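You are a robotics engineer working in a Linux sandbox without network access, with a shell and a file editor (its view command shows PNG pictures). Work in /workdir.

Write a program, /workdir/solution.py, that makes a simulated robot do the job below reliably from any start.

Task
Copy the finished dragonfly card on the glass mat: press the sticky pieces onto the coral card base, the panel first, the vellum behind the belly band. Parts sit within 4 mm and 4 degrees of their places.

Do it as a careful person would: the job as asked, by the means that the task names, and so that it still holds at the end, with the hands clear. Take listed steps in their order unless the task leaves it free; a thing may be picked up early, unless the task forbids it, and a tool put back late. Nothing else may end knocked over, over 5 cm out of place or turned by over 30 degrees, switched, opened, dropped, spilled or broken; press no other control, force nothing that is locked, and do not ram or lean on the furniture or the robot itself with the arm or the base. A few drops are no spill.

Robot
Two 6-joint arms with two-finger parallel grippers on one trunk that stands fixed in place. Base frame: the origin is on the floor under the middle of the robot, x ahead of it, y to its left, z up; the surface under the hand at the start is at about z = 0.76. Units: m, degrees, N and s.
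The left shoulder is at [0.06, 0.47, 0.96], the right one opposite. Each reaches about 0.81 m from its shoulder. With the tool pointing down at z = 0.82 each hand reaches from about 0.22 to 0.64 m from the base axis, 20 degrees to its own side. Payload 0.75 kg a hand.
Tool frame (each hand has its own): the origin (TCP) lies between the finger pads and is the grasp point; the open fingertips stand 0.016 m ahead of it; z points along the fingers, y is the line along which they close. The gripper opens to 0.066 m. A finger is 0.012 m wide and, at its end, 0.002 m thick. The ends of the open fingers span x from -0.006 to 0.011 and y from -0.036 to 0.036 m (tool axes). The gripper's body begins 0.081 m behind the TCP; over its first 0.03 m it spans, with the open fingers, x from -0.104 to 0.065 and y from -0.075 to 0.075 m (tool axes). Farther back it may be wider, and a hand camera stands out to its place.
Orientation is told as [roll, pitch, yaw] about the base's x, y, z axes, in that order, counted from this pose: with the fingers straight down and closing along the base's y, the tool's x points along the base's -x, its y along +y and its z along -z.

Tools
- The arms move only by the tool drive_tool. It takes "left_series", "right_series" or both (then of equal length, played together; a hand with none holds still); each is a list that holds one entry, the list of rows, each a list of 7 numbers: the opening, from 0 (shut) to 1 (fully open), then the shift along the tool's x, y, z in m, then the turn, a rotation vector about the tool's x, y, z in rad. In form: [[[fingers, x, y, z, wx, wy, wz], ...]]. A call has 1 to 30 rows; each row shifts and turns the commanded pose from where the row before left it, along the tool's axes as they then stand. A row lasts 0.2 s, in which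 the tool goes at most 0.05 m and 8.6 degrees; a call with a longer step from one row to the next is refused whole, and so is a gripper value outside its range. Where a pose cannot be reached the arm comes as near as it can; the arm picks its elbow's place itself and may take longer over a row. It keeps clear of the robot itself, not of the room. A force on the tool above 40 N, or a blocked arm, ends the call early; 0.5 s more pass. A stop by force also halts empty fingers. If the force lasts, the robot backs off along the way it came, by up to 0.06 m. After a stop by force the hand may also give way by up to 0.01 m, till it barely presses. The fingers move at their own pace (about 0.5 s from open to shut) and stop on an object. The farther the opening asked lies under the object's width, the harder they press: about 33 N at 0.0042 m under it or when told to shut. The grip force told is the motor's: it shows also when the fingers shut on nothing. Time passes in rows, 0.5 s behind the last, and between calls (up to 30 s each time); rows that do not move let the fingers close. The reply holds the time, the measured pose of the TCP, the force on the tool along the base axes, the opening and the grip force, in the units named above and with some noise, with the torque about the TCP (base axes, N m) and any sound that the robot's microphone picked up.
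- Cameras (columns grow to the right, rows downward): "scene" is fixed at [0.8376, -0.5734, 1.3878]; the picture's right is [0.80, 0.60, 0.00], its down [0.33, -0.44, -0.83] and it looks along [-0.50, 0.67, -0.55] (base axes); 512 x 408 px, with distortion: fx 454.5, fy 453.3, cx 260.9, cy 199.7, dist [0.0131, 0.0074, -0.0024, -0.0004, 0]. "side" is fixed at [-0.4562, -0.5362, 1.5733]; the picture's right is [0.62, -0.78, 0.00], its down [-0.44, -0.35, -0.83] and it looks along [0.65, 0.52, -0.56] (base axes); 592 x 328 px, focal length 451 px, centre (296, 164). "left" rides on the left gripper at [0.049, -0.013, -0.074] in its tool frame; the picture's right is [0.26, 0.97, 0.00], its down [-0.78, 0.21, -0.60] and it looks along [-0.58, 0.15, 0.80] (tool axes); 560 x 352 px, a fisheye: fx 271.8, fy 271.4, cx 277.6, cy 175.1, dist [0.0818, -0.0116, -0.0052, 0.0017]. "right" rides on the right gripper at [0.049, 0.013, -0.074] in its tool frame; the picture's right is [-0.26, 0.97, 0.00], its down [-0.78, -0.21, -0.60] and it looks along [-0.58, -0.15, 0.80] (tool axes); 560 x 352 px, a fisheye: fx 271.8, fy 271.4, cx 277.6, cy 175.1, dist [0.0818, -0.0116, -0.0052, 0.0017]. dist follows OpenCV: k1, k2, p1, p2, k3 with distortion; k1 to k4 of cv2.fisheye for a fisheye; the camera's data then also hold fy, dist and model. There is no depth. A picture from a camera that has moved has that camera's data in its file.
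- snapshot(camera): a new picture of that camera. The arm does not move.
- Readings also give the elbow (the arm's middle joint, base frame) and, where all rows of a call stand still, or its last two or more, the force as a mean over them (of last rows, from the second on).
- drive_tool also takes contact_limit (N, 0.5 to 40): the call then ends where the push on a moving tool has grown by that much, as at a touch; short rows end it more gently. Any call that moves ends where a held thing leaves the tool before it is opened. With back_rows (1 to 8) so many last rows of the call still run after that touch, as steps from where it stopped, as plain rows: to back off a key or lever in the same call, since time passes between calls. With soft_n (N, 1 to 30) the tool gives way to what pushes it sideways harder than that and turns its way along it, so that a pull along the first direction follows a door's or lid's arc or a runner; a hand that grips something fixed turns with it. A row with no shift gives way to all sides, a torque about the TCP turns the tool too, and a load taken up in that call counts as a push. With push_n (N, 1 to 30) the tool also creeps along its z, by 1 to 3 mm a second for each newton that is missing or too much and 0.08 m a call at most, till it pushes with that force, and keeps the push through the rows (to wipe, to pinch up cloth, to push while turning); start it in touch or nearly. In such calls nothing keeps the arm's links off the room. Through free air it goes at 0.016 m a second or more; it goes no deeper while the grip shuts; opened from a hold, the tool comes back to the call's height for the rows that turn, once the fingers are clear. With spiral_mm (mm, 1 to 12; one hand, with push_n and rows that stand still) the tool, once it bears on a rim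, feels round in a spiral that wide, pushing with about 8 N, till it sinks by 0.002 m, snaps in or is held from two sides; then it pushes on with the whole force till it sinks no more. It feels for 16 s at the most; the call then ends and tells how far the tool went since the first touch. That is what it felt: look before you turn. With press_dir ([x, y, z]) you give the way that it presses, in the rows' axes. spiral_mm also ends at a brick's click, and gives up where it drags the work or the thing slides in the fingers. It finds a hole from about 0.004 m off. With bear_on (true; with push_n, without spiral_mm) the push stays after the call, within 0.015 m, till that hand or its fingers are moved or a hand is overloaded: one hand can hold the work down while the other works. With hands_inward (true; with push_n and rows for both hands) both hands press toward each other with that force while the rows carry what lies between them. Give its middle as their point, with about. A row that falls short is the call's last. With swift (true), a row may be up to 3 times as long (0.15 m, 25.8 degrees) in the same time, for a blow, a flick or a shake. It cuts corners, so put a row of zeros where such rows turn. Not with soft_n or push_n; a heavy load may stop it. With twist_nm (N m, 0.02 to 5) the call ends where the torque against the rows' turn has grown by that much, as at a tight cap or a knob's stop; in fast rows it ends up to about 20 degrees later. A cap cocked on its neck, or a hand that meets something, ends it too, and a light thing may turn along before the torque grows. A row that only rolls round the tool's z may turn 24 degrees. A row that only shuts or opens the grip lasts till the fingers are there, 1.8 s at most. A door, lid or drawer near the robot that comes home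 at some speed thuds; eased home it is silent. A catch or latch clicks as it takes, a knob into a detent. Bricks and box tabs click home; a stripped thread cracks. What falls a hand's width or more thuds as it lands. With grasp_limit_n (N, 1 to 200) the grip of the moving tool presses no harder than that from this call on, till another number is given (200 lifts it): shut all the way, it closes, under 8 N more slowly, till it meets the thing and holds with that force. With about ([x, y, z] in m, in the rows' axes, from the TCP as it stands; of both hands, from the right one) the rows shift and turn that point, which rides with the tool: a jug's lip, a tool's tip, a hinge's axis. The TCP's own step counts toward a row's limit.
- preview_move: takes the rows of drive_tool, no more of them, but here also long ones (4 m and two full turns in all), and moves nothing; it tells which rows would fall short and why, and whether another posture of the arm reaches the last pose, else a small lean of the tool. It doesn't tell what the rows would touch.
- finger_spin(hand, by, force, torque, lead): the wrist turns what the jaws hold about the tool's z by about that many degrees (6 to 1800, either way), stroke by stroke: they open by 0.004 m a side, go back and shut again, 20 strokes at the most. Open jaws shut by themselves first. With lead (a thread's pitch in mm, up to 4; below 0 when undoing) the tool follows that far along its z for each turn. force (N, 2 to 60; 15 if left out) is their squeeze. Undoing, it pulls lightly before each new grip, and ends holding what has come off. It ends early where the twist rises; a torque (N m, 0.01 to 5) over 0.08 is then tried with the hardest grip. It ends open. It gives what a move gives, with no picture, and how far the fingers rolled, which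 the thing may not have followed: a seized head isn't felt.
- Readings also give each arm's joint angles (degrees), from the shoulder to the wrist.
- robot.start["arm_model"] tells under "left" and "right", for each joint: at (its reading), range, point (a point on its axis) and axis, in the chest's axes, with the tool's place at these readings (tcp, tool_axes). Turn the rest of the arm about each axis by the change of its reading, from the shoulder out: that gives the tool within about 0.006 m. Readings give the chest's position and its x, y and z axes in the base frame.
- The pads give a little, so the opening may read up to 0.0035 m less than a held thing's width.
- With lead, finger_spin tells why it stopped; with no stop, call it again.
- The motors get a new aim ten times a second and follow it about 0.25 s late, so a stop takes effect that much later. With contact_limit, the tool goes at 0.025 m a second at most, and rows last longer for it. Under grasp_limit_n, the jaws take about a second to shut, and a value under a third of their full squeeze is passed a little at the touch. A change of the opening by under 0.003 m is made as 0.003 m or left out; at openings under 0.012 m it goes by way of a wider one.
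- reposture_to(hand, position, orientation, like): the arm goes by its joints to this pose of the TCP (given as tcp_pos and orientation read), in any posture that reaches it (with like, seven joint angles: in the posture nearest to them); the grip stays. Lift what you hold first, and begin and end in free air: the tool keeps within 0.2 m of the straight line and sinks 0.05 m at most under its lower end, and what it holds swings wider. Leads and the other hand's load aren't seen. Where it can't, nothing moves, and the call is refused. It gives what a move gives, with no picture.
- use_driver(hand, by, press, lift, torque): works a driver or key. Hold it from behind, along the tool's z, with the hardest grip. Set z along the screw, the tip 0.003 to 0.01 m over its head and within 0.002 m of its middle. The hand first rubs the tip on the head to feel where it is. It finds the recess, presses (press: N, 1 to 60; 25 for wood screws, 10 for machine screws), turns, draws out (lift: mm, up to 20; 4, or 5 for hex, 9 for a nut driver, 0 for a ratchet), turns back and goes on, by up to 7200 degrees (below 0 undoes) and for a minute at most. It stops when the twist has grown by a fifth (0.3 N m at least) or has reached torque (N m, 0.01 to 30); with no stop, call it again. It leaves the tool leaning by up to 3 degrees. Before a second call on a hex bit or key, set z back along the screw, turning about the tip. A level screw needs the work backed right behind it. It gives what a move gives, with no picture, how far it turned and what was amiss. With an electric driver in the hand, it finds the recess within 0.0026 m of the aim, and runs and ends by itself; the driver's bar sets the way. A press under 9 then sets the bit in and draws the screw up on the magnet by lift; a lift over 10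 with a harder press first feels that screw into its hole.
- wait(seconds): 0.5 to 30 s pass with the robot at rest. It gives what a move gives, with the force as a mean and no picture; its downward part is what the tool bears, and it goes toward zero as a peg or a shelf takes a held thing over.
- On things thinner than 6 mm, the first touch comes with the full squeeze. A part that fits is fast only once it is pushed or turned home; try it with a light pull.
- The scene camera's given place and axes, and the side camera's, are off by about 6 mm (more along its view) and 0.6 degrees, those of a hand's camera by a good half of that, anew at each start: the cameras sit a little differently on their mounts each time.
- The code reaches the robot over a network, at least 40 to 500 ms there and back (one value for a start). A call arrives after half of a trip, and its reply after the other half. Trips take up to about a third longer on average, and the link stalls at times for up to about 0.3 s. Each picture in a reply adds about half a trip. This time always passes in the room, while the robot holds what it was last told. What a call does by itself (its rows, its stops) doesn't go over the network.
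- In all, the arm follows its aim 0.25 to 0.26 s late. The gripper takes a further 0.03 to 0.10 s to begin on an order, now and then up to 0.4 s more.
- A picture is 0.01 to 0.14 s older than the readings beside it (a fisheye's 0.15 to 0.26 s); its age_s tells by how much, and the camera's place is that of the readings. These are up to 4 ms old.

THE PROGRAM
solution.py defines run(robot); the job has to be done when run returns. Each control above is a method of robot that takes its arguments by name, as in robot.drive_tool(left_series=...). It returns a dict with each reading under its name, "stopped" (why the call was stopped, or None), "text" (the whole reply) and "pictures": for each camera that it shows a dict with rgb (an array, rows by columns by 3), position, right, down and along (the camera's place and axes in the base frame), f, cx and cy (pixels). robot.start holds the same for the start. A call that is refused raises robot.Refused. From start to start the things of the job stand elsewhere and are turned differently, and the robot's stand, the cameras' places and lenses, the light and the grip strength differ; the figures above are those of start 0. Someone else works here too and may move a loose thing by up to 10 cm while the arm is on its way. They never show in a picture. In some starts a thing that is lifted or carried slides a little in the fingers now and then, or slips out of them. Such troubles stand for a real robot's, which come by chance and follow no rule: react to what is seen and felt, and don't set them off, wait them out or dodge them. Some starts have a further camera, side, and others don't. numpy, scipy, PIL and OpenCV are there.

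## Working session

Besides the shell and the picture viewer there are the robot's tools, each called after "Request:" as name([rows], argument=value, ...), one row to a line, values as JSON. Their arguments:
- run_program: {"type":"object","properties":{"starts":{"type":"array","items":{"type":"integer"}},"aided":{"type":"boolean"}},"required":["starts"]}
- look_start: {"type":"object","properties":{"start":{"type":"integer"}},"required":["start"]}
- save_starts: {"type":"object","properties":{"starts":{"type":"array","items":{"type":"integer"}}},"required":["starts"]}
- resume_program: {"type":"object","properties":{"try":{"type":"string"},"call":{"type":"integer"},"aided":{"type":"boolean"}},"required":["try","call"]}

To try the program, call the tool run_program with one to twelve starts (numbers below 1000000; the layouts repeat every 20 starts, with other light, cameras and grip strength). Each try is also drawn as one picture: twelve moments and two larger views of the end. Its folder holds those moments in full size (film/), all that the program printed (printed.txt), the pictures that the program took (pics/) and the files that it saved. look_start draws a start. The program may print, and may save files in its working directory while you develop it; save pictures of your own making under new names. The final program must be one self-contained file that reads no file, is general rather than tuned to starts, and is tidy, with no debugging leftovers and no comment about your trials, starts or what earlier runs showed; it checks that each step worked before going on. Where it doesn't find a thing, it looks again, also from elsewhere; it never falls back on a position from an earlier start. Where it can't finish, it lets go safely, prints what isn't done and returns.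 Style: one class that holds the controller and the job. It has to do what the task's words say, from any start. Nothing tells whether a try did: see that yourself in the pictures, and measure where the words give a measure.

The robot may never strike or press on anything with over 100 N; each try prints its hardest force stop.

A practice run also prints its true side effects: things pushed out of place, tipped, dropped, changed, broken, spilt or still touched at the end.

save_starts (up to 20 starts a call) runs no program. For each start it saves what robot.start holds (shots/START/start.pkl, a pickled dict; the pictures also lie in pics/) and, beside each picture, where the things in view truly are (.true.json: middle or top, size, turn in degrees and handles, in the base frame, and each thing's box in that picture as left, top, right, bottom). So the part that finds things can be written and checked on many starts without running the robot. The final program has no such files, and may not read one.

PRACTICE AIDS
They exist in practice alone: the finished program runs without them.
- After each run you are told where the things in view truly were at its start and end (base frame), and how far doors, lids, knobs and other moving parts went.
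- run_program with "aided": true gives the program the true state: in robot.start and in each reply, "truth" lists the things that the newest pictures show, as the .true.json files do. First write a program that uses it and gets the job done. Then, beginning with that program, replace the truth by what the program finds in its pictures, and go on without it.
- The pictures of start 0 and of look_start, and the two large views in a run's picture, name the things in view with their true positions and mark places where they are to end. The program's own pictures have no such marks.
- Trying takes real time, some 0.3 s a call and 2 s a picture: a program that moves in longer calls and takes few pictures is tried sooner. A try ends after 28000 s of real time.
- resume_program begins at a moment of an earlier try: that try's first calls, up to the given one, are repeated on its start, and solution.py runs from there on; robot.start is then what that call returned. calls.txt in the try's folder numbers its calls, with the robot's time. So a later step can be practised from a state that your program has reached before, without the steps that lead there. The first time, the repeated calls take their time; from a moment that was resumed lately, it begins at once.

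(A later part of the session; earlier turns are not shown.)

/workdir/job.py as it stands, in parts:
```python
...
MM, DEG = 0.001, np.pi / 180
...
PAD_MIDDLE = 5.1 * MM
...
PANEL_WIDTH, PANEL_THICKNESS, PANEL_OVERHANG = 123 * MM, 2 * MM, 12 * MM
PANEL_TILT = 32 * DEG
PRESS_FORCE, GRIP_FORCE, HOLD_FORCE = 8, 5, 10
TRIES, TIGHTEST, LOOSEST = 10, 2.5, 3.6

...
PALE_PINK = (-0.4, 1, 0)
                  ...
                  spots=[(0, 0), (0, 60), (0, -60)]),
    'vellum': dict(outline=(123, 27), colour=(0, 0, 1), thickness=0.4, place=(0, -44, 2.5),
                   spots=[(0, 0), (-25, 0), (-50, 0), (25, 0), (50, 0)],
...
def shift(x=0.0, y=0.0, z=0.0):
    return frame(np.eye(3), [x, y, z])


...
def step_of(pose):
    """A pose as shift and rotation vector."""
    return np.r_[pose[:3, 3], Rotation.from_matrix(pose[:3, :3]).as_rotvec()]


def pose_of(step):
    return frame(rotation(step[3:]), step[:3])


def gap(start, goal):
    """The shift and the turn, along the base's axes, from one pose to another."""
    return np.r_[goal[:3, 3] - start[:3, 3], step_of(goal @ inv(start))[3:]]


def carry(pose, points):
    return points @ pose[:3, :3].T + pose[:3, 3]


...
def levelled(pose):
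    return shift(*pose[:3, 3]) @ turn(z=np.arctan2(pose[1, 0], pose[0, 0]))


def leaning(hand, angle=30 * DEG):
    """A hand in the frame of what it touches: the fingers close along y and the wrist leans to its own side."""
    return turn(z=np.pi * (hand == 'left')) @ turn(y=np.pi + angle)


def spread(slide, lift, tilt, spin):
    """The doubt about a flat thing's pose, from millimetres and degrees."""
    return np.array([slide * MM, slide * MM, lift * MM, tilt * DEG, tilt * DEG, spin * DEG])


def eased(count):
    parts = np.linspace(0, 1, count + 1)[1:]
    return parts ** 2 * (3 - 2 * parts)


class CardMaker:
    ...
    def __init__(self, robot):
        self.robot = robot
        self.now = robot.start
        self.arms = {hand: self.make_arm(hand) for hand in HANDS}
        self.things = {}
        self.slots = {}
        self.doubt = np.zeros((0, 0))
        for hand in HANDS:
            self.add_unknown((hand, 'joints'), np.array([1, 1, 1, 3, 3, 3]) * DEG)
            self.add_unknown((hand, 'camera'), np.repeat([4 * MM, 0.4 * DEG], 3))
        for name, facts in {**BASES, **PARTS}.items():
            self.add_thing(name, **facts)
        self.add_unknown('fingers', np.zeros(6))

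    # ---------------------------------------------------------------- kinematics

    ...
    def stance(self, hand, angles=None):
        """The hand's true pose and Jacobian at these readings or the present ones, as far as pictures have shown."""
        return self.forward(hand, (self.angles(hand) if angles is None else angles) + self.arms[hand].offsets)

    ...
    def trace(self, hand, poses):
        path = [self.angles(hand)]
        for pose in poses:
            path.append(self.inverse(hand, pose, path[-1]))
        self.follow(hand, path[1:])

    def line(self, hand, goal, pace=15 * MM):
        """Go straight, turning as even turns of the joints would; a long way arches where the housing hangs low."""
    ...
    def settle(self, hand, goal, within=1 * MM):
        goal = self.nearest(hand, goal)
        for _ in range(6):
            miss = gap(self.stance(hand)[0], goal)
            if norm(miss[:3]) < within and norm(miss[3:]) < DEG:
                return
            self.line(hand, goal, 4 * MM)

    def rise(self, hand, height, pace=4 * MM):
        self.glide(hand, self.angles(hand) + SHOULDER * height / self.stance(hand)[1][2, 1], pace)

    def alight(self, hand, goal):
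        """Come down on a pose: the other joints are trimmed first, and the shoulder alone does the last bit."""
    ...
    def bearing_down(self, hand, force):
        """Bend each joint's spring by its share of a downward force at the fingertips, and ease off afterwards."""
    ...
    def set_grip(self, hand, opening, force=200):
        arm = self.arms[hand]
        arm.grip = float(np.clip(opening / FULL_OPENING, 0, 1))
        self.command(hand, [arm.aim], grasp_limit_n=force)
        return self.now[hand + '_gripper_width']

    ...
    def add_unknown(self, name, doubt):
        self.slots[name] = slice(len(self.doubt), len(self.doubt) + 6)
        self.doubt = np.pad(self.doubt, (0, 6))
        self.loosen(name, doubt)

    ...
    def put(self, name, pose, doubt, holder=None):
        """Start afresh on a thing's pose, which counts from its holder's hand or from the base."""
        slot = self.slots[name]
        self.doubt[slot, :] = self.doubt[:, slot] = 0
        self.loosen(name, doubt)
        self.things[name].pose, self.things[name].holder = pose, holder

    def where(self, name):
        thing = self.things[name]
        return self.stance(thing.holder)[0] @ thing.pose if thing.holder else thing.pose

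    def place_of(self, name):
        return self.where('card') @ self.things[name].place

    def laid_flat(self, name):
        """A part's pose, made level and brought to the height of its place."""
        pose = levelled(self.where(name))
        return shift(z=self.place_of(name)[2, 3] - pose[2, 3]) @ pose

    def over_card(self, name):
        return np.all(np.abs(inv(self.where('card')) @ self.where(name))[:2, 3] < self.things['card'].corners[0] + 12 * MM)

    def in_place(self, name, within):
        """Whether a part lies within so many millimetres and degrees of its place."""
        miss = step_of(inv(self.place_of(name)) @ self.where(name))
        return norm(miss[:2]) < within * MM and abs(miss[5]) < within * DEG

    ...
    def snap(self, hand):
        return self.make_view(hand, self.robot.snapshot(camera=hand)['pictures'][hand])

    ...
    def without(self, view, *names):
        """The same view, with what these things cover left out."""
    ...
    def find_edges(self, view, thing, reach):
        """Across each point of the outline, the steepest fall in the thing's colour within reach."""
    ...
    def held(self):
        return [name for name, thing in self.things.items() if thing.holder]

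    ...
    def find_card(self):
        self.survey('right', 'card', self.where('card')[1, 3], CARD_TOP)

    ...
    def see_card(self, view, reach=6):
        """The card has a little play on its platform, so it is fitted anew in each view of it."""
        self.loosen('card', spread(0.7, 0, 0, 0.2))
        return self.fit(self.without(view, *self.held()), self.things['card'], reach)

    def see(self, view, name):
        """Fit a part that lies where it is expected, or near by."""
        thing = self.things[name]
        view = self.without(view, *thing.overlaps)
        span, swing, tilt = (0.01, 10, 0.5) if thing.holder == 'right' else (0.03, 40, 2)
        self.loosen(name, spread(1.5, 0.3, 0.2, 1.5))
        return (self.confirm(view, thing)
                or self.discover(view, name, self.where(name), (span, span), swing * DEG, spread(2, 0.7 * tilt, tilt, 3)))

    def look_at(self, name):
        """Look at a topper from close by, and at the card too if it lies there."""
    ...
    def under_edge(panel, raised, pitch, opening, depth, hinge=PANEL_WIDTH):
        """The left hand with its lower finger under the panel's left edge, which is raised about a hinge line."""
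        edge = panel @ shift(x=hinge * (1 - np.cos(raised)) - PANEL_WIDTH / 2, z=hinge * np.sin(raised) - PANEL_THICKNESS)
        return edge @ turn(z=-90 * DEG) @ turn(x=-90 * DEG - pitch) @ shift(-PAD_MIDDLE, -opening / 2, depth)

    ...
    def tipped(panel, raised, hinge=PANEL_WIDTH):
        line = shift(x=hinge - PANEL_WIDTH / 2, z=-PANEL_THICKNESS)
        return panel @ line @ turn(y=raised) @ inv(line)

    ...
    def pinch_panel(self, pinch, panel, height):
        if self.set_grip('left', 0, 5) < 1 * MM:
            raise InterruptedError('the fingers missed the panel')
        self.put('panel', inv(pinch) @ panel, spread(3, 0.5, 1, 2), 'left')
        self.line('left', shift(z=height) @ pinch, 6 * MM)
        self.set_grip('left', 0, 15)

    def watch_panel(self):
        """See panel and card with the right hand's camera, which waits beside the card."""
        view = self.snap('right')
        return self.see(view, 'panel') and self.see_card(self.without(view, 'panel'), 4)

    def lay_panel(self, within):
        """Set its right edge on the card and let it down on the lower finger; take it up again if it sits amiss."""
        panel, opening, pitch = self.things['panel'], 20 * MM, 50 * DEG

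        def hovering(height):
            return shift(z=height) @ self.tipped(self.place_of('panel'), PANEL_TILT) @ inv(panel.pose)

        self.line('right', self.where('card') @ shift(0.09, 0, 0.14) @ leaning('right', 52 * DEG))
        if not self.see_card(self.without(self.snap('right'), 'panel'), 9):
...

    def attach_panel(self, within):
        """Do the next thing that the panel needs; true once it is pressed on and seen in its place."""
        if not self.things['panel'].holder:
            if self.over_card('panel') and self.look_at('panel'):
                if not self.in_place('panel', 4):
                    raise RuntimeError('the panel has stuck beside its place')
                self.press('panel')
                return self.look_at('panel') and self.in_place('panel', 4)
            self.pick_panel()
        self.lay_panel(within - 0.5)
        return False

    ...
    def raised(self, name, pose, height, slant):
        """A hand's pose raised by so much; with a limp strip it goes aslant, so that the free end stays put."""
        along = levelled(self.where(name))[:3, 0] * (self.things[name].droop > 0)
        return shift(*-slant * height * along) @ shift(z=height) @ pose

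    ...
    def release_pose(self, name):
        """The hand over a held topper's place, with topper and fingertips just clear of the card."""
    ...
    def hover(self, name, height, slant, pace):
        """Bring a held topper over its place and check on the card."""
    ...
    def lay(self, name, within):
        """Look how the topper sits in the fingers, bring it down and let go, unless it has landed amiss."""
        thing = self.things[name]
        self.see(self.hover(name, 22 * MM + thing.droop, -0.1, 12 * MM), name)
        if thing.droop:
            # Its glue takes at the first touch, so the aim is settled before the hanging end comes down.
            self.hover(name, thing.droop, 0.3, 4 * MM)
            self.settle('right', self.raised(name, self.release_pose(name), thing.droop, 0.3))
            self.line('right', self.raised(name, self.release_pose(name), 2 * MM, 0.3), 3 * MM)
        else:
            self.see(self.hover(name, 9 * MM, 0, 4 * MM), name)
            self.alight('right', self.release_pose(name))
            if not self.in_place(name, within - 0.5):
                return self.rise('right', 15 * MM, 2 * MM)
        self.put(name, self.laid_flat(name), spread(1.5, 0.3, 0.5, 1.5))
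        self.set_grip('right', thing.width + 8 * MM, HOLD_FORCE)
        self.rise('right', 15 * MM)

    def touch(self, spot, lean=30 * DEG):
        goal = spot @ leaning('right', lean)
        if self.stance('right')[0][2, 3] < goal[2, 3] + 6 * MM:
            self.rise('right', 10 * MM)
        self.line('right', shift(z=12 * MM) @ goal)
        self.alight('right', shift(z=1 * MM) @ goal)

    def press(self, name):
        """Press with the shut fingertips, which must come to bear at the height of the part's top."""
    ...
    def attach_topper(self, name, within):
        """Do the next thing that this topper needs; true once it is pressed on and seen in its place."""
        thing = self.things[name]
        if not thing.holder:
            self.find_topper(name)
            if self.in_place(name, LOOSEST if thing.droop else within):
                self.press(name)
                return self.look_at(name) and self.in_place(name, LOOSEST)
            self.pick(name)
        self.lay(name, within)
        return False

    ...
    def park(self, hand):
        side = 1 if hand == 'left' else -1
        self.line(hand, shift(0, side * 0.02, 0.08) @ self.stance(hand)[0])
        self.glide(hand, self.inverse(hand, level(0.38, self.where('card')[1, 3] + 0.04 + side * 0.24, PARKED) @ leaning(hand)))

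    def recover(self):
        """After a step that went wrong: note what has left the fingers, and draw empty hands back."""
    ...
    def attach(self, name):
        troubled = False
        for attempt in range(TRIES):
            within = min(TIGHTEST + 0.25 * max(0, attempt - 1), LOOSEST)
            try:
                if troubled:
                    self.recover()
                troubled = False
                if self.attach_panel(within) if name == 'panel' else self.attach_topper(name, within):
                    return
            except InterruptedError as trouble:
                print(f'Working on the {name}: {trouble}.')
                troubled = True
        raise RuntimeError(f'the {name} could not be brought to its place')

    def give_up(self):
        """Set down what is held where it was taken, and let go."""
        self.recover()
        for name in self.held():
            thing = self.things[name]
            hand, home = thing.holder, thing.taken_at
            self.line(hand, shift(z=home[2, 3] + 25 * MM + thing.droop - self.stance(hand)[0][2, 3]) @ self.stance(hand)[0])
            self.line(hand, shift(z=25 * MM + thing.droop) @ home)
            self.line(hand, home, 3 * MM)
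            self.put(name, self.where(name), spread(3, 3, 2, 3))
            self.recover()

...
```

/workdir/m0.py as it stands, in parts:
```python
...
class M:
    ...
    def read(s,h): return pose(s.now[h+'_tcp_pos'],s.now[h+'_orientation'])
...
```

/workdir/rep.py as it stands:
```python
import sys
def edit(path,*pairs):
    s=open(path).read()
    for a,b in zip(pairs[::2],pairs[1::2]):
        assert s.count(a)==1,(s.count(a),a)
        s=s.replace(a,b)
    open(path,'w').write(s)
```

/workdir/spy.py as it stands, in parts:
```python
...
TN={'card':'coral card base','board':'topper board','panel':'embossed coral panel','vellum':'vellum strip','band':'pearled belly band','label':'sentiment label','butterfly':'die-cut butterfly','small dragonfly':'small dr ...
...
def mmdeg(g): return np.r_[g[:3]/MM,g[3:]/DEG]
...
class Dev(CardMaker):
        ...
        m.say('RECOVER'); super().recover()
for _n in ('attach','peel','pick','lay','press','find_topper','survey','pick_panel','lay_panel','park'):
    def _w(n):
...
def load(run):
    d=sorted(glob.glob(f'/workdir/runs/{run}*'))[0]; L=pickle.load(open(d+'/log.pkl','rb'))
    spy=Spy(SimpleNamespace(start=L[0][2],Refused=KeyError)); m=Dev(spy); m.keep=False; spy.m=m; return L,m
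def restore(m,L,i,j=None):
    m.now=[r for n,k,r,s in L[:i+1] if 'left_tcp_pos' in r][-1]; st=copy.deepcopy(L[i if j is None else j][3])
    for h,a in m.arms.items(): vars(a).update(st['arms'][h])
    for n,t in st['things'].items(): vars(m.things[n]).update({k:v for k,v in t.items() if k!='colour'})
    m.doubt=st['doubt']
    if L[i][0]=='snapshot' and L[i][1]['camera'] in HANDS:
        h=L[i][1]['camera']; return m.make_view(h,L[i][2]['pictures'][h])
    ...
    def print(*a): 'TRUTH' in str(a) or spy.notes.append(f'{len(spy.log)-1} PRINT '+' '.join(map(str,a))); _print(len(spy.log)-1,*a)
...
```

View /workdir/v/a.png

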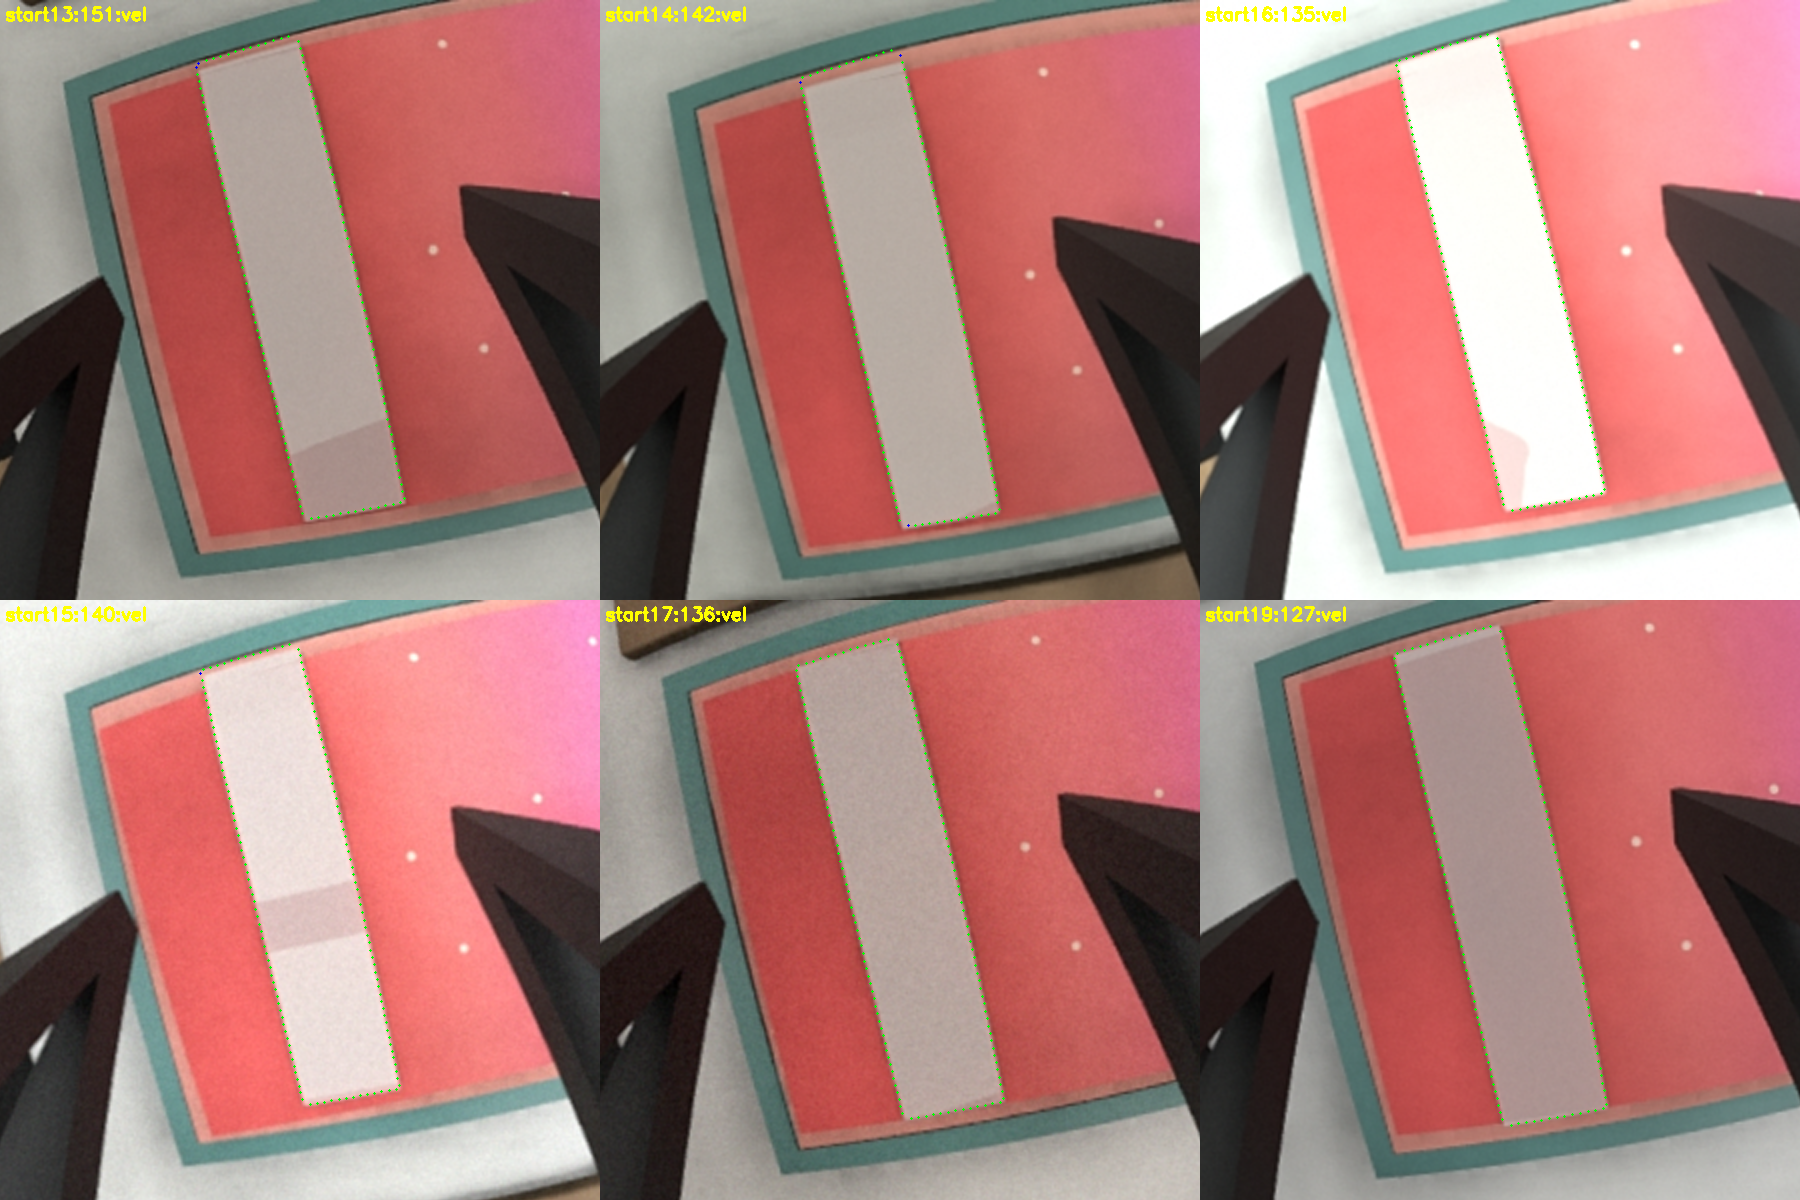

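```bash
cd /workdir && cat > t51.py <<'E'
exec(open('job.py').read()); exec(open('spy.py').read())
import re
mixes=[(0,0,1),(-0.3,0,1),(-0.5,0,1),(-0.4,0.5,0.5),(-0.5,1,0)]
for d in sorted(glob.glob('runs/05[0-2]*')):
    N=open(d+'/notes.txt').read().split('\n')
    idx=sorted({int(l.split()[0]) for l in N if 'fit r vellum' in l})[:6]
    if not idx: continue
    L,m=load(d[5:])
    for i in idx:
        out=[]
        for c in mixes:
            v=restore(m,L,i); t=m.things['vellum']; t.colour=np.float32(c)
            if t.holder: break
            on=m.over_card('vellum')
            if on: m.see_card(v)
            m.robot.notes=[]; ok=m.see(v,'vellum'); n=len(m.robot.notes)
            e=m.find_edges(v,t,2); rms=np.sqrt(np.mean(np.minimum(e.miss**2,1)))
            s=mmdeg(step_of(inv(m.place_of('vellum') if on else m.where('board')@t.seat)@m.where('vellum')))
            out.append(f"{'ok' if ok else 'NO'}{n} {m.last:.2f} {rms:.2f} {s[0]:4.1f} z{s[2]:4.1f}")
        if out:
            tr={x['name']:x for x in L[i][2].get('truth') or []}; a,b=tr.get(TN['vellum']),tr.get(TN['card'])
            print(d[5:].ljust(12),i,'C' if on else 'P',' | '.join(out),'T%.0f'%((b['centre'][1]-a['centre'][1])*1e3) if on and a and b else '')
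E
python t51.py
```

```text
050_start0   97 P ok1 1.00 0.22  0.8 z 0.4 | ok1 1.00 0.23  0.8 z 0.4 | ok1 1.00 0.24  0.9 z 0.4 | ok1 1.00 0.22  0.8 z 0.4 | ok1 1.00 0.22  0.8 z 0.4 
050_start0   100 P ok1 1.00 0.08  1.1 z 0.6 | ok1 1.00 0.08  1.1 z 0.6 | ok1 1.00 0.09  1.1 z 0.7 | ok1 1.00 0.08  1.1 z 0.6 | ok1 1.00 0.08  1.0 z 0.6 
050_start0   131 C ok1 1.00 0.27  2.0 z 0.0 | ok1 1.00 0.29  2.0 z 0.0 | ok1 1.00 0.30  2.0 z 0.1 | ok1 1.00 0.29  2.0 z 0.0 | ok1 1.00 0.30  2.0 z 0.1 T2
050_start0   190 C ok1 1.00 0.12  1.9 z-0.1 | ok1 1.00 0.13  1.9 z-0.0 | ok1 1.00 0.14  1.9 z-0.0 | ok1 1.00 0.13  1.9 z-0.0 | ok1 1.00 0.14  1.9 z-0.0 T2
050_start1   107 P ok1 1.00 0.13 -1.7 z 0.4 | ok1 1.00 0.13 -1.7 z 0.4 | ok1 1.00 0.14 -1.7 z 0.4 | ok1 1.00 0.13 -1.7 z 0.4 | ok1 1.00 0.13 -1.7 z 0.4 
050_start1   110 P ok1 1.00 0.06 -1.9 z 0.5 | ok1 1.00 0.07 -1.9 z 0.5 | ok1 1.00 0.07 -1.9 z 0.5 | ok1 1.00 0.07 -1.9 z 0.5 | ok1 1.00 0.07 -1.9 z 0.5 
050_start1   135 C ok2 0.92 0.24 -2.5 z 1.8 | ok1 1.00 0.11 -1.5 z-0.0 | ok1 1.00 0.11 -1.5 z-0.0 | ok1 1.00 0.11 -1.5 z-0.0 | ok1 1.00 0.12 -1.6 z-0.0 T-2
050_start1   191 C ok1 0.92 0.22 -2.5 z 1.9 | ok1 0.69 0.33 -1.5 z 0.8 | ok1 0.69 0.33 -1.5 z 0.9 | ok1 0.69 0.33 -1.5 z 0.8 | ok1 0.69 0.33 -1.5 z 0.9 T-1
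050_start18  113 P ok1 1.00 0.18  1.6 z 0.5 | ok1 1.00 0.19  1.6 z 0.5 | ok1 1.00 0.19  1.6 z 0.5 | ok1 1.00 0.18  1.6 z 0.5 | ok1 1.00 0.18  1.6 z 0.5 
050_start18  116 P ok1 1.00 0.08  1.5 z 0.7 | ok1 1.00 0.08  1.5 z 0.7 | ok1 1.00 0.08  1.5 z 0.7 | ok1 1.00 0.08  1.5 z 0.7 | ok1 1.00 0.08  1.5 z 0.7 
050_start18  143 C ok2 0.98 0.25 -1.9 z 2.7 | ok1 1.00 0.29 -0.6 z 0.1 | ok1 1.00 0.30 -0.6 z 0.1 | ok1 1.00 0.29 -0.6 z 0.1 | ok1 1.00 0.30 -0.6 z 0.1 T-1
050_start18  206 C ok1 0.88 0.29 -2.1 z 2.6 | ok2 1.00 0.11 -0.8 z 0.1 | ok2 1.00 0.12 -0.8 z 0.2 | ok2 1.00 0.12 -0.8 z 0.2 | ok2 1.00 0.12 -0.8 z 0.2 T-1
050_start8   105 P ok1 1.00 0.09  1.0 z 0.2 | ok1 1.00 0.09  1.0 z 0.2 | ok1 1.00 0.10  1.0 z 0.2 | ok1 1.00 0.10  1.0 z 0.2 | ok1 1.00 0.10  1.0 z 0.2 
050_start8   108 P ok1 1.00 0.08  1.0 z 0.3 | ok1 1.00 0.08  1.0 z 0.3 | ok1 1.00 0.08  1.0 z 0.3 | ok1 1.00 0.08  1.0 z 0.3 | ok1 1.00 0.08  1.0 z 0.3 
050_start8   135 C ok1 1.00 0.20 -0.1 z-0.2 | ok1 1.00 0.20 -0.1 z-0.2 | ok1 1.00 0.21 -0.1 z-0.1 | ok1 1.00 0.21 -0.1 z-0.2 | ok1 1.00 0.21 -0.1 z-0.2 T0
050_start8   193 C ok1 1.00 0.08 -0.3 z-0.2 | ok1 1.00 0.08 -0.3 z-0.2 | ok1 1.00 0.08 -0.3 z-0.1 | ok1 1.00 0.08 -0.3 z-0.1 | ok1 1.00 0.09 -0.3 z-0.1 T0
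051_start11  109 P ok1 1.00 0.18  1.0 z 0.6 | ok1 1.00 0.18  1.0 z 0.6 | ok1 1.00 0.19  1.0 z 0.6 | ok1 1.00 0.18  1.0 z 0.6 | ok1 1.00 0.17  1.0 z 0.6 
051_start11  112 P ok1 1.00 0.10  1.0 z 0.9 | ok1 1.00 0.10  1.0 z 0.9 | ok1 1.00 0.11  1.0 z 0.9 | ok1 1.00 0.10  1.0 z 0.9 | ok1 1.00 0.10  1.0 z 0.9 
051_start11  135 C ok1 0.98 0.25 -2.4 z 1.4 | ok1 0.99 0.34 -1.3 z-0.1 | ok1 1.00 0.34 -1.3 z-0.0 | ok1 1.00 0.34 -1.3 z-0.0 | ok1 0.99 0.35 -1.3 z-0.0 T-2
051_start11  196 C ok1 0.99 0.29 -2.5 z 1.6 | ok1 1.00 0.17 -1.4 z 0.4 | ok1 1.00 0.17 -1.5 z 0.5 | ok1 1.00 0.17 -1.4 z 0.4 | ok1 1.00 0.18 -1.4 z 0.5 T-1
051_start2   110 P ok1 1.00 0.20  0.1 z 0.4 | ok1 1.00 0.20  0.2 z 0.4 | ok1 1.00 0.21  0.2 z 0.5 | ok1 1.00 0.20  0.1 z 0.4 | ok1 1.00 0.20  0.1 z 0.4 
051_start2   113 P ok1 1.00 0.10  0.2 z 0.6 | ok1 1.00 0.10  0.2 z 0.6 | ok1 1.00 0.11  0.2 z 0.6 | ok1 1.00 0.10  0.2 z 0.6 | ok1 1.00 0.11  0.2 z 0.6 
051_start2   142 C ok1 1.00 0.15 -0.1 z-0.1 | ok1 1.00 0.16 -0.1 z-0.1 | ok1 1.00 0.17 -0.2 z-0.0 | ok1 1.00 0.16 -0.2 z-0.1 | ok1 1.00 0.17 -0.2 z-0.1 T0
051_start2   197 C ok1 1.00 0.15 -0.1 z-0.2 | ok1 1.00 0.16 -0.1 z-0.2 | ok1 1.00 0.17 -0.1 z-0.1 | ok1 1.00 0.16 -0.1 z-0.1 | ok1 1.00 0.17 -0.1 z-0.1 T0
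051_start3   112 P ok1 1.00 0.10 -0.1 z 0.1 | ok1 1.00 0.11 -0.1 z 0.2 | ok1 1.00 0.11 -0.1 z 0.2 | ok1 1.00 0.11 -0.1 z 0.2 | ok1 1.00 0.10 -0.1 z 0.1 
051_start3   115 P ok1 0.99 0.07 -0.2 z 0.2 | ok1 1.00 0.07 -0.2 z 0.2 | ok1 1.00 0.06 -0.1 z 0.2 | ok1 1.00 0.07 -0.2 z 0.2 | ok1 0.99 0.07 -0.2 z 0.2 
051_start3   136 C ok1 0.96 0.30 -2.5 z 1.1 | ok1 1.00 0.22 -1.6 z-0.2 | ok1 1.00 0.23 -1.6 z-0.2 | ok1 1.00 0.22 -1.6 z-0.2 | ok1 1.00 0.23 -1.6 z-0.2 T-2
051_start3   201 C ok1 0.99 0.29 -2.6 z 1.4 | ok1 1.00 0.14 -1.7 z 0.2 | ok1 1.00 0.14 -1.7 z 0.2 | ok1 1.00 0.14 -1.7 z 0.2 | ok1 1.00 0.14 -1.7 z 0.2 T-1
051_start5   100 P ok1 1.00 0.16  0.4 z 0.3 | ok1 1.00 0.17  0.4 z 0.4 | ok1 1.00 0.18  0.4 z 0.4 | ok1 1.00 0.17  0.4 z 0.4 | ok1 1.00 0.16  0.4 z 0.3 
051_start5   103 P ok1 1.00 0.09  0.6 z 0.6 | ok1 1.00 0.10  0.7 z 0.6 | ok1 1.00 0.10  0.7 z 0.6 | ok1 1.00 0.10  0.6 z 0.6 | ok1 1.00 0.10  0.6 z 0.6 
051_start5   133 C ok1 1.00 0.23  0.2 z-0.1 | ok1 1.00 0.22  0.2 z-0.1 | ok1 1.00 0.22  0.2 z-0.1 | ok1 1.00 0.23  0.2 z-0.1 | ok1 1.00 0.23  0.2 z-0.1 T0
051_start5   193 C ok1 1.00 0.11  0.0 z-0.2 | ok1 1.00 0.12  0.0 z-0.2 | ok1 1.00 0.12  0.0 z-0.2 | ok1 1.00 0.12  0.0 z-0.2 | ok1 1.00 0.12  0.0 z-0.2 T0
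051_start6   114 P ok1 1.00 0.11  1.2 z 0.5 | ok1 1.00 0.11  1.2 z 0.5 | ok1 1.00 0.12  1.3 z 0.5 | ok1 1.00 0.11  1.2 z 0.5 | ok1 1.00 0.11  1.2 z 0.4 
051_start6   117 P ok1 1.00 0.07  2.0 z 0.6 | ok1 1.00 0.07  2.0 z 0.6 | ok1 1.00 0.07  2.0 z 0.6 | ok1 1.00 0.07  2.0 z 0.6 | ok1 1.00 0.07  2.0 z 0.6 
051_start6   137 C ok1 1.00 0.25  0.2 z-0.1 | ok1 1.00 0.25  0.2 z-0.1 | ok1 1.00 0.26  0.1 z-0.1 | ok1 1.00 0.26  0.2 z-0.1 | ok1 1.00 0.26  0.1 z-0.1 T0
051_start6   194 C ok1 1.00 0.08  0.0 z-0.1 | ok1 1.00 0.08  0.0 z-0.1 | ok1 1.00 0.08  0.0 z-0.1 | ok1 1.00 0.08  0.0 z-0.1 | ok1 1.00 0.09 -0.0 z-0.1 T1
051_start9   113 P ok1 1.00 0.14  1.7 z 0.5 | ok1 1.00 0.15  1.7 z 0.5 | ok1 1.00 0.16  1.7 z 0.5 | ok1 1.00 0.15  1.7 z 0.5 | ok1 1.00 0.14  1.7 z 0.5 
051_start9   116 P ok1 1.00 0.07  1.4 z 0.5 | ok1 1.00 0.07  1.4 z 0.6 | ok1 1.00 0.08  1.4 z 0.6 | ok1 1.00 0.07  1.4 z 0.6 | ok1 1.00 0.07  1.4 z 0.5 
051_start9   142 C ok2 0.88 0.25 -2.3 z 1.7 | ok1 1.00 0.10 -1.4 z-0.0 | ok1 1.00 0.10 -1.4 z-0.0 | ok1 1.00 0.10 -1.4 z-0.0 | ok1 1.00 0.10 -1.4 z-0.0 T-1
051_start9   195 C ok1 0.88 0.24 -2.4 z 1.9 | ok1 0.73 0.31 -1.3 z 0.8 | ok1 0.73 0.31 -1.3 z 0.8 | ok1 0.65 0.32 -1.3 z 0.8 | ok1 0.73 0.32 -1.3 z 0.8 T-1
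052_start13  126 P ok1 1.00 0.11  2.9 z 0.3 | ok1 1.00 0.12  2.9 z 0.3 | ok1 1.00 0.12  3.0 z 0.3 | ok1 1.00 0.11  2.9 z 0.3 | ok1 1.00 0.11  2.9 z 0.3 
052_start13  129 P ok1 1.00 0.07  2.7 z 0.4 | ok1 1.00 0.07  2.7 z 0.4 | ok1 1.00 0.08  2.8 z 0.4 | ok1 1.00 0.07  2.7 z 0.4 | ok1 1.00 0.07  2.7 z 0.4 
052_start13  151 C ok1 0.96 0.27 -2.5 z 1.2 | ok1 1.00 0.25 -1.6 z-0.2 | ok1 1.00 0.26 -1.6 z-0.1 | ok1 1.00 0.26 -1.6 z-0.2 | ok1 1.00 0.27 -1.6 z-0.2 T-2
052_start13  214 C ok1 0.99 0.29 -2.5 z 1.3 | ok1 1.00 0.16 -1.6 z 0.2 | ok1 1.00 0.17 -1.6 z 0.2 | ok1 1.00 0.17 -1.6 z 0.2 | ok1 1.00 0.17 -1.6 z 0.2 T-2
052_start14  109 P ok1 1.00 0.14 -0.5 z 0.4 | ok1 1.00 0.14 -0.4 z 0.4 | ok1 1.00 0.15 -0.4 z 0.4 | ok1 1.00 0.14 -0.5 z 0.4 | ok1 1.00 0.14 -0.5 z 0.4 
052_start14  112 P ok1 1.00 0.08  0.1 z 0.5 | ok1 1.00 0.08  0.1 z 0.5 | ok1 1.00 0.08  0.1 z 0.5 | ok1 1.00 0.08  0.1 z 0.5 | ok1 1.00 0.09  0.1 z 0.5 
052_start14  142 C ok2 0.96 0.29 -2.0 z 2.8 | ok1 1.00 0.27 -0.4 z-0.1 | ok1 1.00 0.28 -0.4 z-0.0 | ok1 1.00 0.28 -0.4 z-0.1 | ok1 1.00 0.28 -0.5 z-0.1 T-1
052_start14  195 C ok1 0.77 0.31 -2.0 z 2.8 | ok2 1.00 0.10 -0.6 z 0.1 | ok2 1.00 0.11 -0.7 z 0.1 | ok2 1.00 0.11 -0.7 z 0.1 | ok2 1.00 0.11 -0.7 z 0.1 T0
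052_start15  108 P ok1 1.00 0.18  0.6 z 0.4 | ok1 1.00 0.19  0.6 z 0.4 | ok1 1.00 0.20  0.7 z 0.4 | ok1 1.00 0.18  0.6 z 0.4 | ok1 1.00 0.18  0.6 z 0.4 
052_start15  111 P ok1 1.00 0.07  0.7 z 0.4 | ok1 1.00 0.07  0.7 z 0.4 | ok1 1.00 0.08  0.7 z 0.5 | ok1 1.00 0.07  0.7 z 0.4 | ok1 1.00 0.07  0.7 z 0.4 
052_start15  140 C ok1 0.99 0.19 -3.0 z 0.6 | ok1 0.98 0.34 -2.4 z-0.3 | ok1 0.98 0.36 -2.4 z-0.3 | ok1 0.98 0.35 -2.4 z-0.3 | ok1 0.98 0.36 -2.4 z-0.3 T-3
052_start15  143 C ok1 1.00 0.16 -2.9 z 0.8 | ok1 1.00 0.16 -2.9 z 0.9 | ok1 1.00 0.17 -2.9 z 0.9 | ok1 1.00 0.16 -2.9 z 0.9 | ok1 1.00 0.16 -2.9 z 0.9 T-3
052_start15  157 C ok1 1.00 0.14 -3.0 z 0.7 | ok1 0.92 0.16 -2.8 z 0.5 | ok1 1.00 0.15 -2.5 z 0.2 | ok1 1.00 0.15 -2.6 z 0.3 | ok1 1.00 0.15 -2.5 z 0.3 T-3
052_start16  109 P ok2 1.00 0.14  5.5 z-0.0 | ok2 1.00 0.15  5.5 z 0.0 | ok2 1.00 0.15  5.5 z 0.1 | ok2 1.00 0.14  5.5 z 0.0 | ok2 1.00 0.14  5.5 z-0.0 
052_start16  112 P ok1 1.00 0.09  5.2 z 0.3 | ok1 1.00 0.09  5.2 z 0.3 | ok1 1.00 0.09  5.2 z 0.3 | ok1 1.00 0.09  5.2 z 0.3 | ok1 1.00 0.10  5.2 z 0.3 
052_start16  135 C ok1 1.00 0.27 -3.5 z 0.0 | ok1 1.00 0.27 -3.4 z-0.1 | ok1 1.00 0.29 -3.4 z-0.2 | ok1 1.00 0.27 -3.4 z-0.1 | ok1 1.00 0.28 -3.4 z-0.1 T-4
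052_start16  199 C ok1 1.00 0.09 -3.6 z-0.0 | ok1 1.00 0.10 -3.6 z 0.0 | ok1 1.00 0.11 -3.6 z-0.0 | ok1 1.00 0.10 -3.6 z 0.0 | ok1 1.00 0.11 -3.6 z-0.0 T-3
052_start16  201 C ok1 1.00 0.08 -3.6 z 0.0 | ok1 1.00 0.09 -3.6 z-0.0 | ok1 1.00 0.09 -3.6 z-0.0 | ok1 1.00 0.09 -3.6 z-0.0 | ok1 1.00 0.09 -3.6 z-0.0 T-3
052_start17  109 P ok1 1.00 0.14  3.1 z 0.4 | ok1 1.00 0.14  3.1 z 0.4 | ok1 1.00 0.15  3.1 z 0.4 | ok1 1.00 0.14  3.1 z 0.4 | ok1 1.00 0.15  3.1 z 0.4 
052_start17  112 P ok1 1.00 0.10  3.0 z 0.6 | ok1 1.00 0.10  3.0 z 0.6 | ok1 1.00 0.11  3.0 z 0.6 | ok1 1.00 0.10  3.0 z 0.6 | ok1 1.00 0.10  3.0 z 0.6 
052_start17  136 C ok1 1.00 0.21 -0.2 z-0.0 | ok1 1.00 0.21 -0.2 z 0.0 | ok1 1.00 0.23 -0.2 z 0.1 | ok1 1.00 0.22 -0.2 z 0.0 | ok1 1.00 0.23 -0.2 z 0.0 T0
052_start17  194 C ok1 1.00 0.10 -0.3 z-0.1 | ok1 1.00 0.10 -0.3 z-0.0 | ok1 1.00 0.10 -0.3 z 0.0 | ok1 1.00 0.10 -0.3 z-0.0 | ok1 1.00 0.10 -0.3 z-0.0 T0
052_start19  101 P ok1 1.00 0.12  2.0 z 0.3 | ok1 1.00 0.12  2.0 z 0.3 | ok1 1.00 0.13  2.0 z 0.3 | ok1 1.00 0.12  2.0 z 0.3 | ok1 1.00 0.12  1.9 z 0.3 
052_start19  104 P ok1 1.00 0.08  1.7 z 0.6 | ok1 1.00 0.08  1.8 z 0.6 | ok1 1.00 0.08  1.8 z 0.6 | ok1 1.00 0.08  1.7 z 0.6 | ok1 1.00 0.08  1.7 z 0.5 
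052_start19  127 C ok1 1.00 0.08 -0.2 z 0.0 | ok1 1.00 0.08 -0.2 z 0.1 | ok1 1.00 0.08 -0.2 z 0.1 | ok1 1.00 0.08 -0.2 z 0.1 | ok1 1.00 0.08 -0.2 z 0.1 T-1
052_start19  185 C ok1 1.00 0.09 -0.2 z 0.1 | ok1 1.00 0.09 -0.2 z 0.1 | ok1 1.00 0.09 -0.2 z 0.1 | ok1 1.00 0.09 -0.2 z 0.1 | ok1 1.00 0.09 -0.2 z 0.1 T0
```

```bash
cd /workdir && python - <<'E'
from rep import edit
edit('job.py',
"'vellum': dict(outline=(123, 27), colour=(0, 0, 1),", "'vellum': dict(outline=(123, 27), colour=PALE_PINK,",
"""        self.add_unknown('fingers', np.zeros(6))
""","""        self.add_unknown('fingers', np.zeros(6))
        self.allowance = np.eye(4)
""",
"span, swing, tilt = (0.01, 10, 0.5) if thing.holder == 'right' else (0.03, 40, 2)",
"span, swing, tilt = {'right': (0.01, 10, 0.5), 'left': (0.045, 20, 2), None: (0.03, 40, 2)}[thing.holder]",
)
s=open('job.py').read()
a=s.index("    def lay_panel(self, within):"); b=s.index("    def attach_panel(self, within):")
s=s[:a]+'''    def tilted_over_card(self, height):
        """The left hand with the panel's right edge so high over its place, allowing for its slide on the way down."""
        goal = self.tipped(self.place_of('panel') @ self.allowance, PANEL_TILT)
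        return shift(z=height) @ goal @ inv(self.things['panel'].pose)

    def aim_panel(self):
        """Bring the panel close over its place, as the right hand's camera sees it."""
        panel = self.things['panel']
        self.line('right', self.where('card') @ shift(0.09, 0, 0.14) @ leaning('right', 52 * DEG))
        if not self.see_card(self.without(self.snap('right'), 'panel'), 9):
            self.line('left', shift(z=panel.taken_at[2, 3] - self.stance('left')[0][2, 3]) @ self.stance('left')[0])
            self.line('left', panel.taken_at)
            self.find_card()
            raise InterruptedError('the card was not where it had been')
        self.line('left', self.tilted_over_card(max(8 * MM, gap(self.tilted_over_card(0), self.stance('left')[0])[2])))
        self.line('left', self.tilted_over_card(8 * MM))
        for _ in range(2):
            seen = self.watch_panel()
            self.settle('left', self.tilted_over_card(5 * MM))
        if not seen:
            raise InterruptedError('panel and card were not seen together')

    def lay_panel(self, within=None):
        """Set its right edge on the card and let it down on the lower finger; take it up again if it sits amiss."""
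        opening, pitch = 20 * MM, 50 * DEG
        self.alight('left', self.tilted_over_card(0))
        aim, finger = self.place_of('panel') @ self.allowance, carry(inv(self.things['panel'].pose), [PAD_MIDDLE, 0, 0])
        flat, depth = aim @ shift(y=finger[1]), finger[0] + PANEL_WIDTH / 2
        low = np.arcsin((depth * np.sin(pitch) + 2 * MM) / PANEL_WIDTH)
        way = [self.under_edge(flat, PANEL_TILT + (low - PANEL_TILT) * part, PANEL_TILT + (pitch - PANEL_TILT) * part,
                               opening, depth) for part in np.r_[0, eased(16)]]
        self.set_grip('left', opening)
        self.put('panel', self.tipped(aim, low), spread(2, 0.5, 0.4, 2))
        self.trace('left', way)
        if within and not (self.watch_panel() and self.in_place('panel', within)):
            self.allowance = self.allowance @ pose_of(0.7 * step_of(inv(self.laid_flat('panel')) @ self.place_of('panel')))
            self.trace('left', way[::-1])
            self.pinch_panel(self.under_edge(flat, PANEL_TILT, PANEL_TILT, PANEL_THICKNESS, depth),
                             self.tipped(aim, PANEL_TILT), 8 * MM)
            return
        self.set_grip('right', 0, GRIP_FORCE)
        self.touch(levelled(self.where('panel') @ shift(x=52 * MM)), 35 * DEG)
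        with self.bearing_down('right', 2):
            self.line('left', shift(y=depth + 6 * MM) @ self.stance('left')[0], 2 * MM)
        self.put('panel', self.place_of('panel'), spread(2, 0.1, 0.05, 2))
        self.park('left')

'''+s[b:]
open('job.py','w').write(s)
edit('job.py',
"""        self.lay_panel(within - 0.5)
""","""        self.aim_panel()
        self.lay_panel(within - 0.5)
""",
"""        self.see(self.hover(name, 22 * MM + thing.droop, -0.1, 12 * MM), name)
        if thing.droop:
            # Its glue takes at the first touch, so the aim is settled before the hanging end comes down.
            self.hover(name, thing.droop, 0.3, 4 * MM)
            self.settle('right', self.raised(name, self.release_pose(name), thing.droop, 0.3))
            self.line('right', self.raised(name, self.release_pose(name), 2 * MM, 0.3), 3 * MM)
""","""        self.see(self.hover(name, 22 * MM + thing.droop, 0.65, 12 * MM), name)
        if thing.droop:
            # Its glue takes at the first touch, so the aim is settled before the hanging end comes down.
            self.hover(name, thing.droop, 0.3, 4 * MM)
            self.settle('right', self.raised(name, self.release_pose(name), thing.droop, 0.3))
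            self.line('right', self.raised(name, self.release_pose(name), 3 * MM, 0.3), 3 * MM)
            self.settle('right', self.raised(name, self.release_pose(name), 2 * MM, 0))
""",
"""        self.recover()
        for name in self.held():
            thing = self.things[name]
            hand, home = thing.holder, thing.taken_at
            self.line(hand, shift(z=home[2, 3] + 25 * MM + thing.droop - self.stance(hand)[0][2, 3]) @ self.stance(hand)[0])
            self.line(hand, shift(z=25 * MM + thing.droop) @ home)
            self.line(hand, home, 3 * MM)
""","""        self.recover()
        if self.things['panel'].holder:
            self.line('left', self.tilted_over_card(8 * MM))
            self.lay_panel()
        for name in self.held():
            thing = self.things[name]
            above = shift(z=25 * MM + thing.droop) @ thing.taken_at
            self.rise('right', gap(self.stance('right')[0], above)[2])
            self.line('right', above)
            self.line('right', thing.taken_at, 3 * MM)
""",
'"""Set down what is held where it was taken, and let go."""','"""Set down what is held, the panel on the card and a topper where it was taken, and let go."""',
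"if self.in_place(name, LOOSEST if thing.droop else within):\n                self.press(name)\n                return self.look_at(name) and self.in_place(name, LOOSEST)",
"if self.in_place(name, TOLERANCE if thing.droop else within):\n                self.press(name)\n                return self.look_at(name) and self.in_place(name, TOLERANCE if thing.droop else LOOSEST)",
"TRIES, TIGHTEST, LOOSEST = 10, 2.5, 3.6","TRIES, TIGHTEST, LOOSEST, TOLERANCE = 10, 2.5, 3.6, 4",
"if not self.in_place('panel', 4):","if not self.in_place('panel', TOLERANCE):",
"self.look_at('panel') and self.in_place('panel', 4)","self.look_at('panel') and self.in_place('panel', TOLERANCE)",
)
E
grep -n "def carry" -A2 job.py; grep -n "'pick_panel','lay_panel'" spy.py | cut -c1-60; sed -i "s/'pick_panel','lay_panel'/'pick_panel','aim_panel','lay_panel','give_up'/" spy.py; cat runs/052_start12/calls.txt | sed -n 28,36p | cut -c1-150
```

```text
121:def carry(pose, points):
122-    return points @ pose[:3, :3].T + pose[:3, 3]
123-
66:for _n in ('attach','peel','pick','lay','press','find_top
28 51.9 s drive_tool
29 53.9 s drive_tool
30 56.9 s drive_tool
31 57.7 s drive_tool
32 61.1 s drive_tool
33 61.2 s snapshot
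34 66.1 s drive_tool
35 68.2 s drive_tool
36 68.3 s snapshot
```

```bash
cd /workdir && cat job.py spy.py > solution.py && python -c "import solution"
```

```text
(no output)
```

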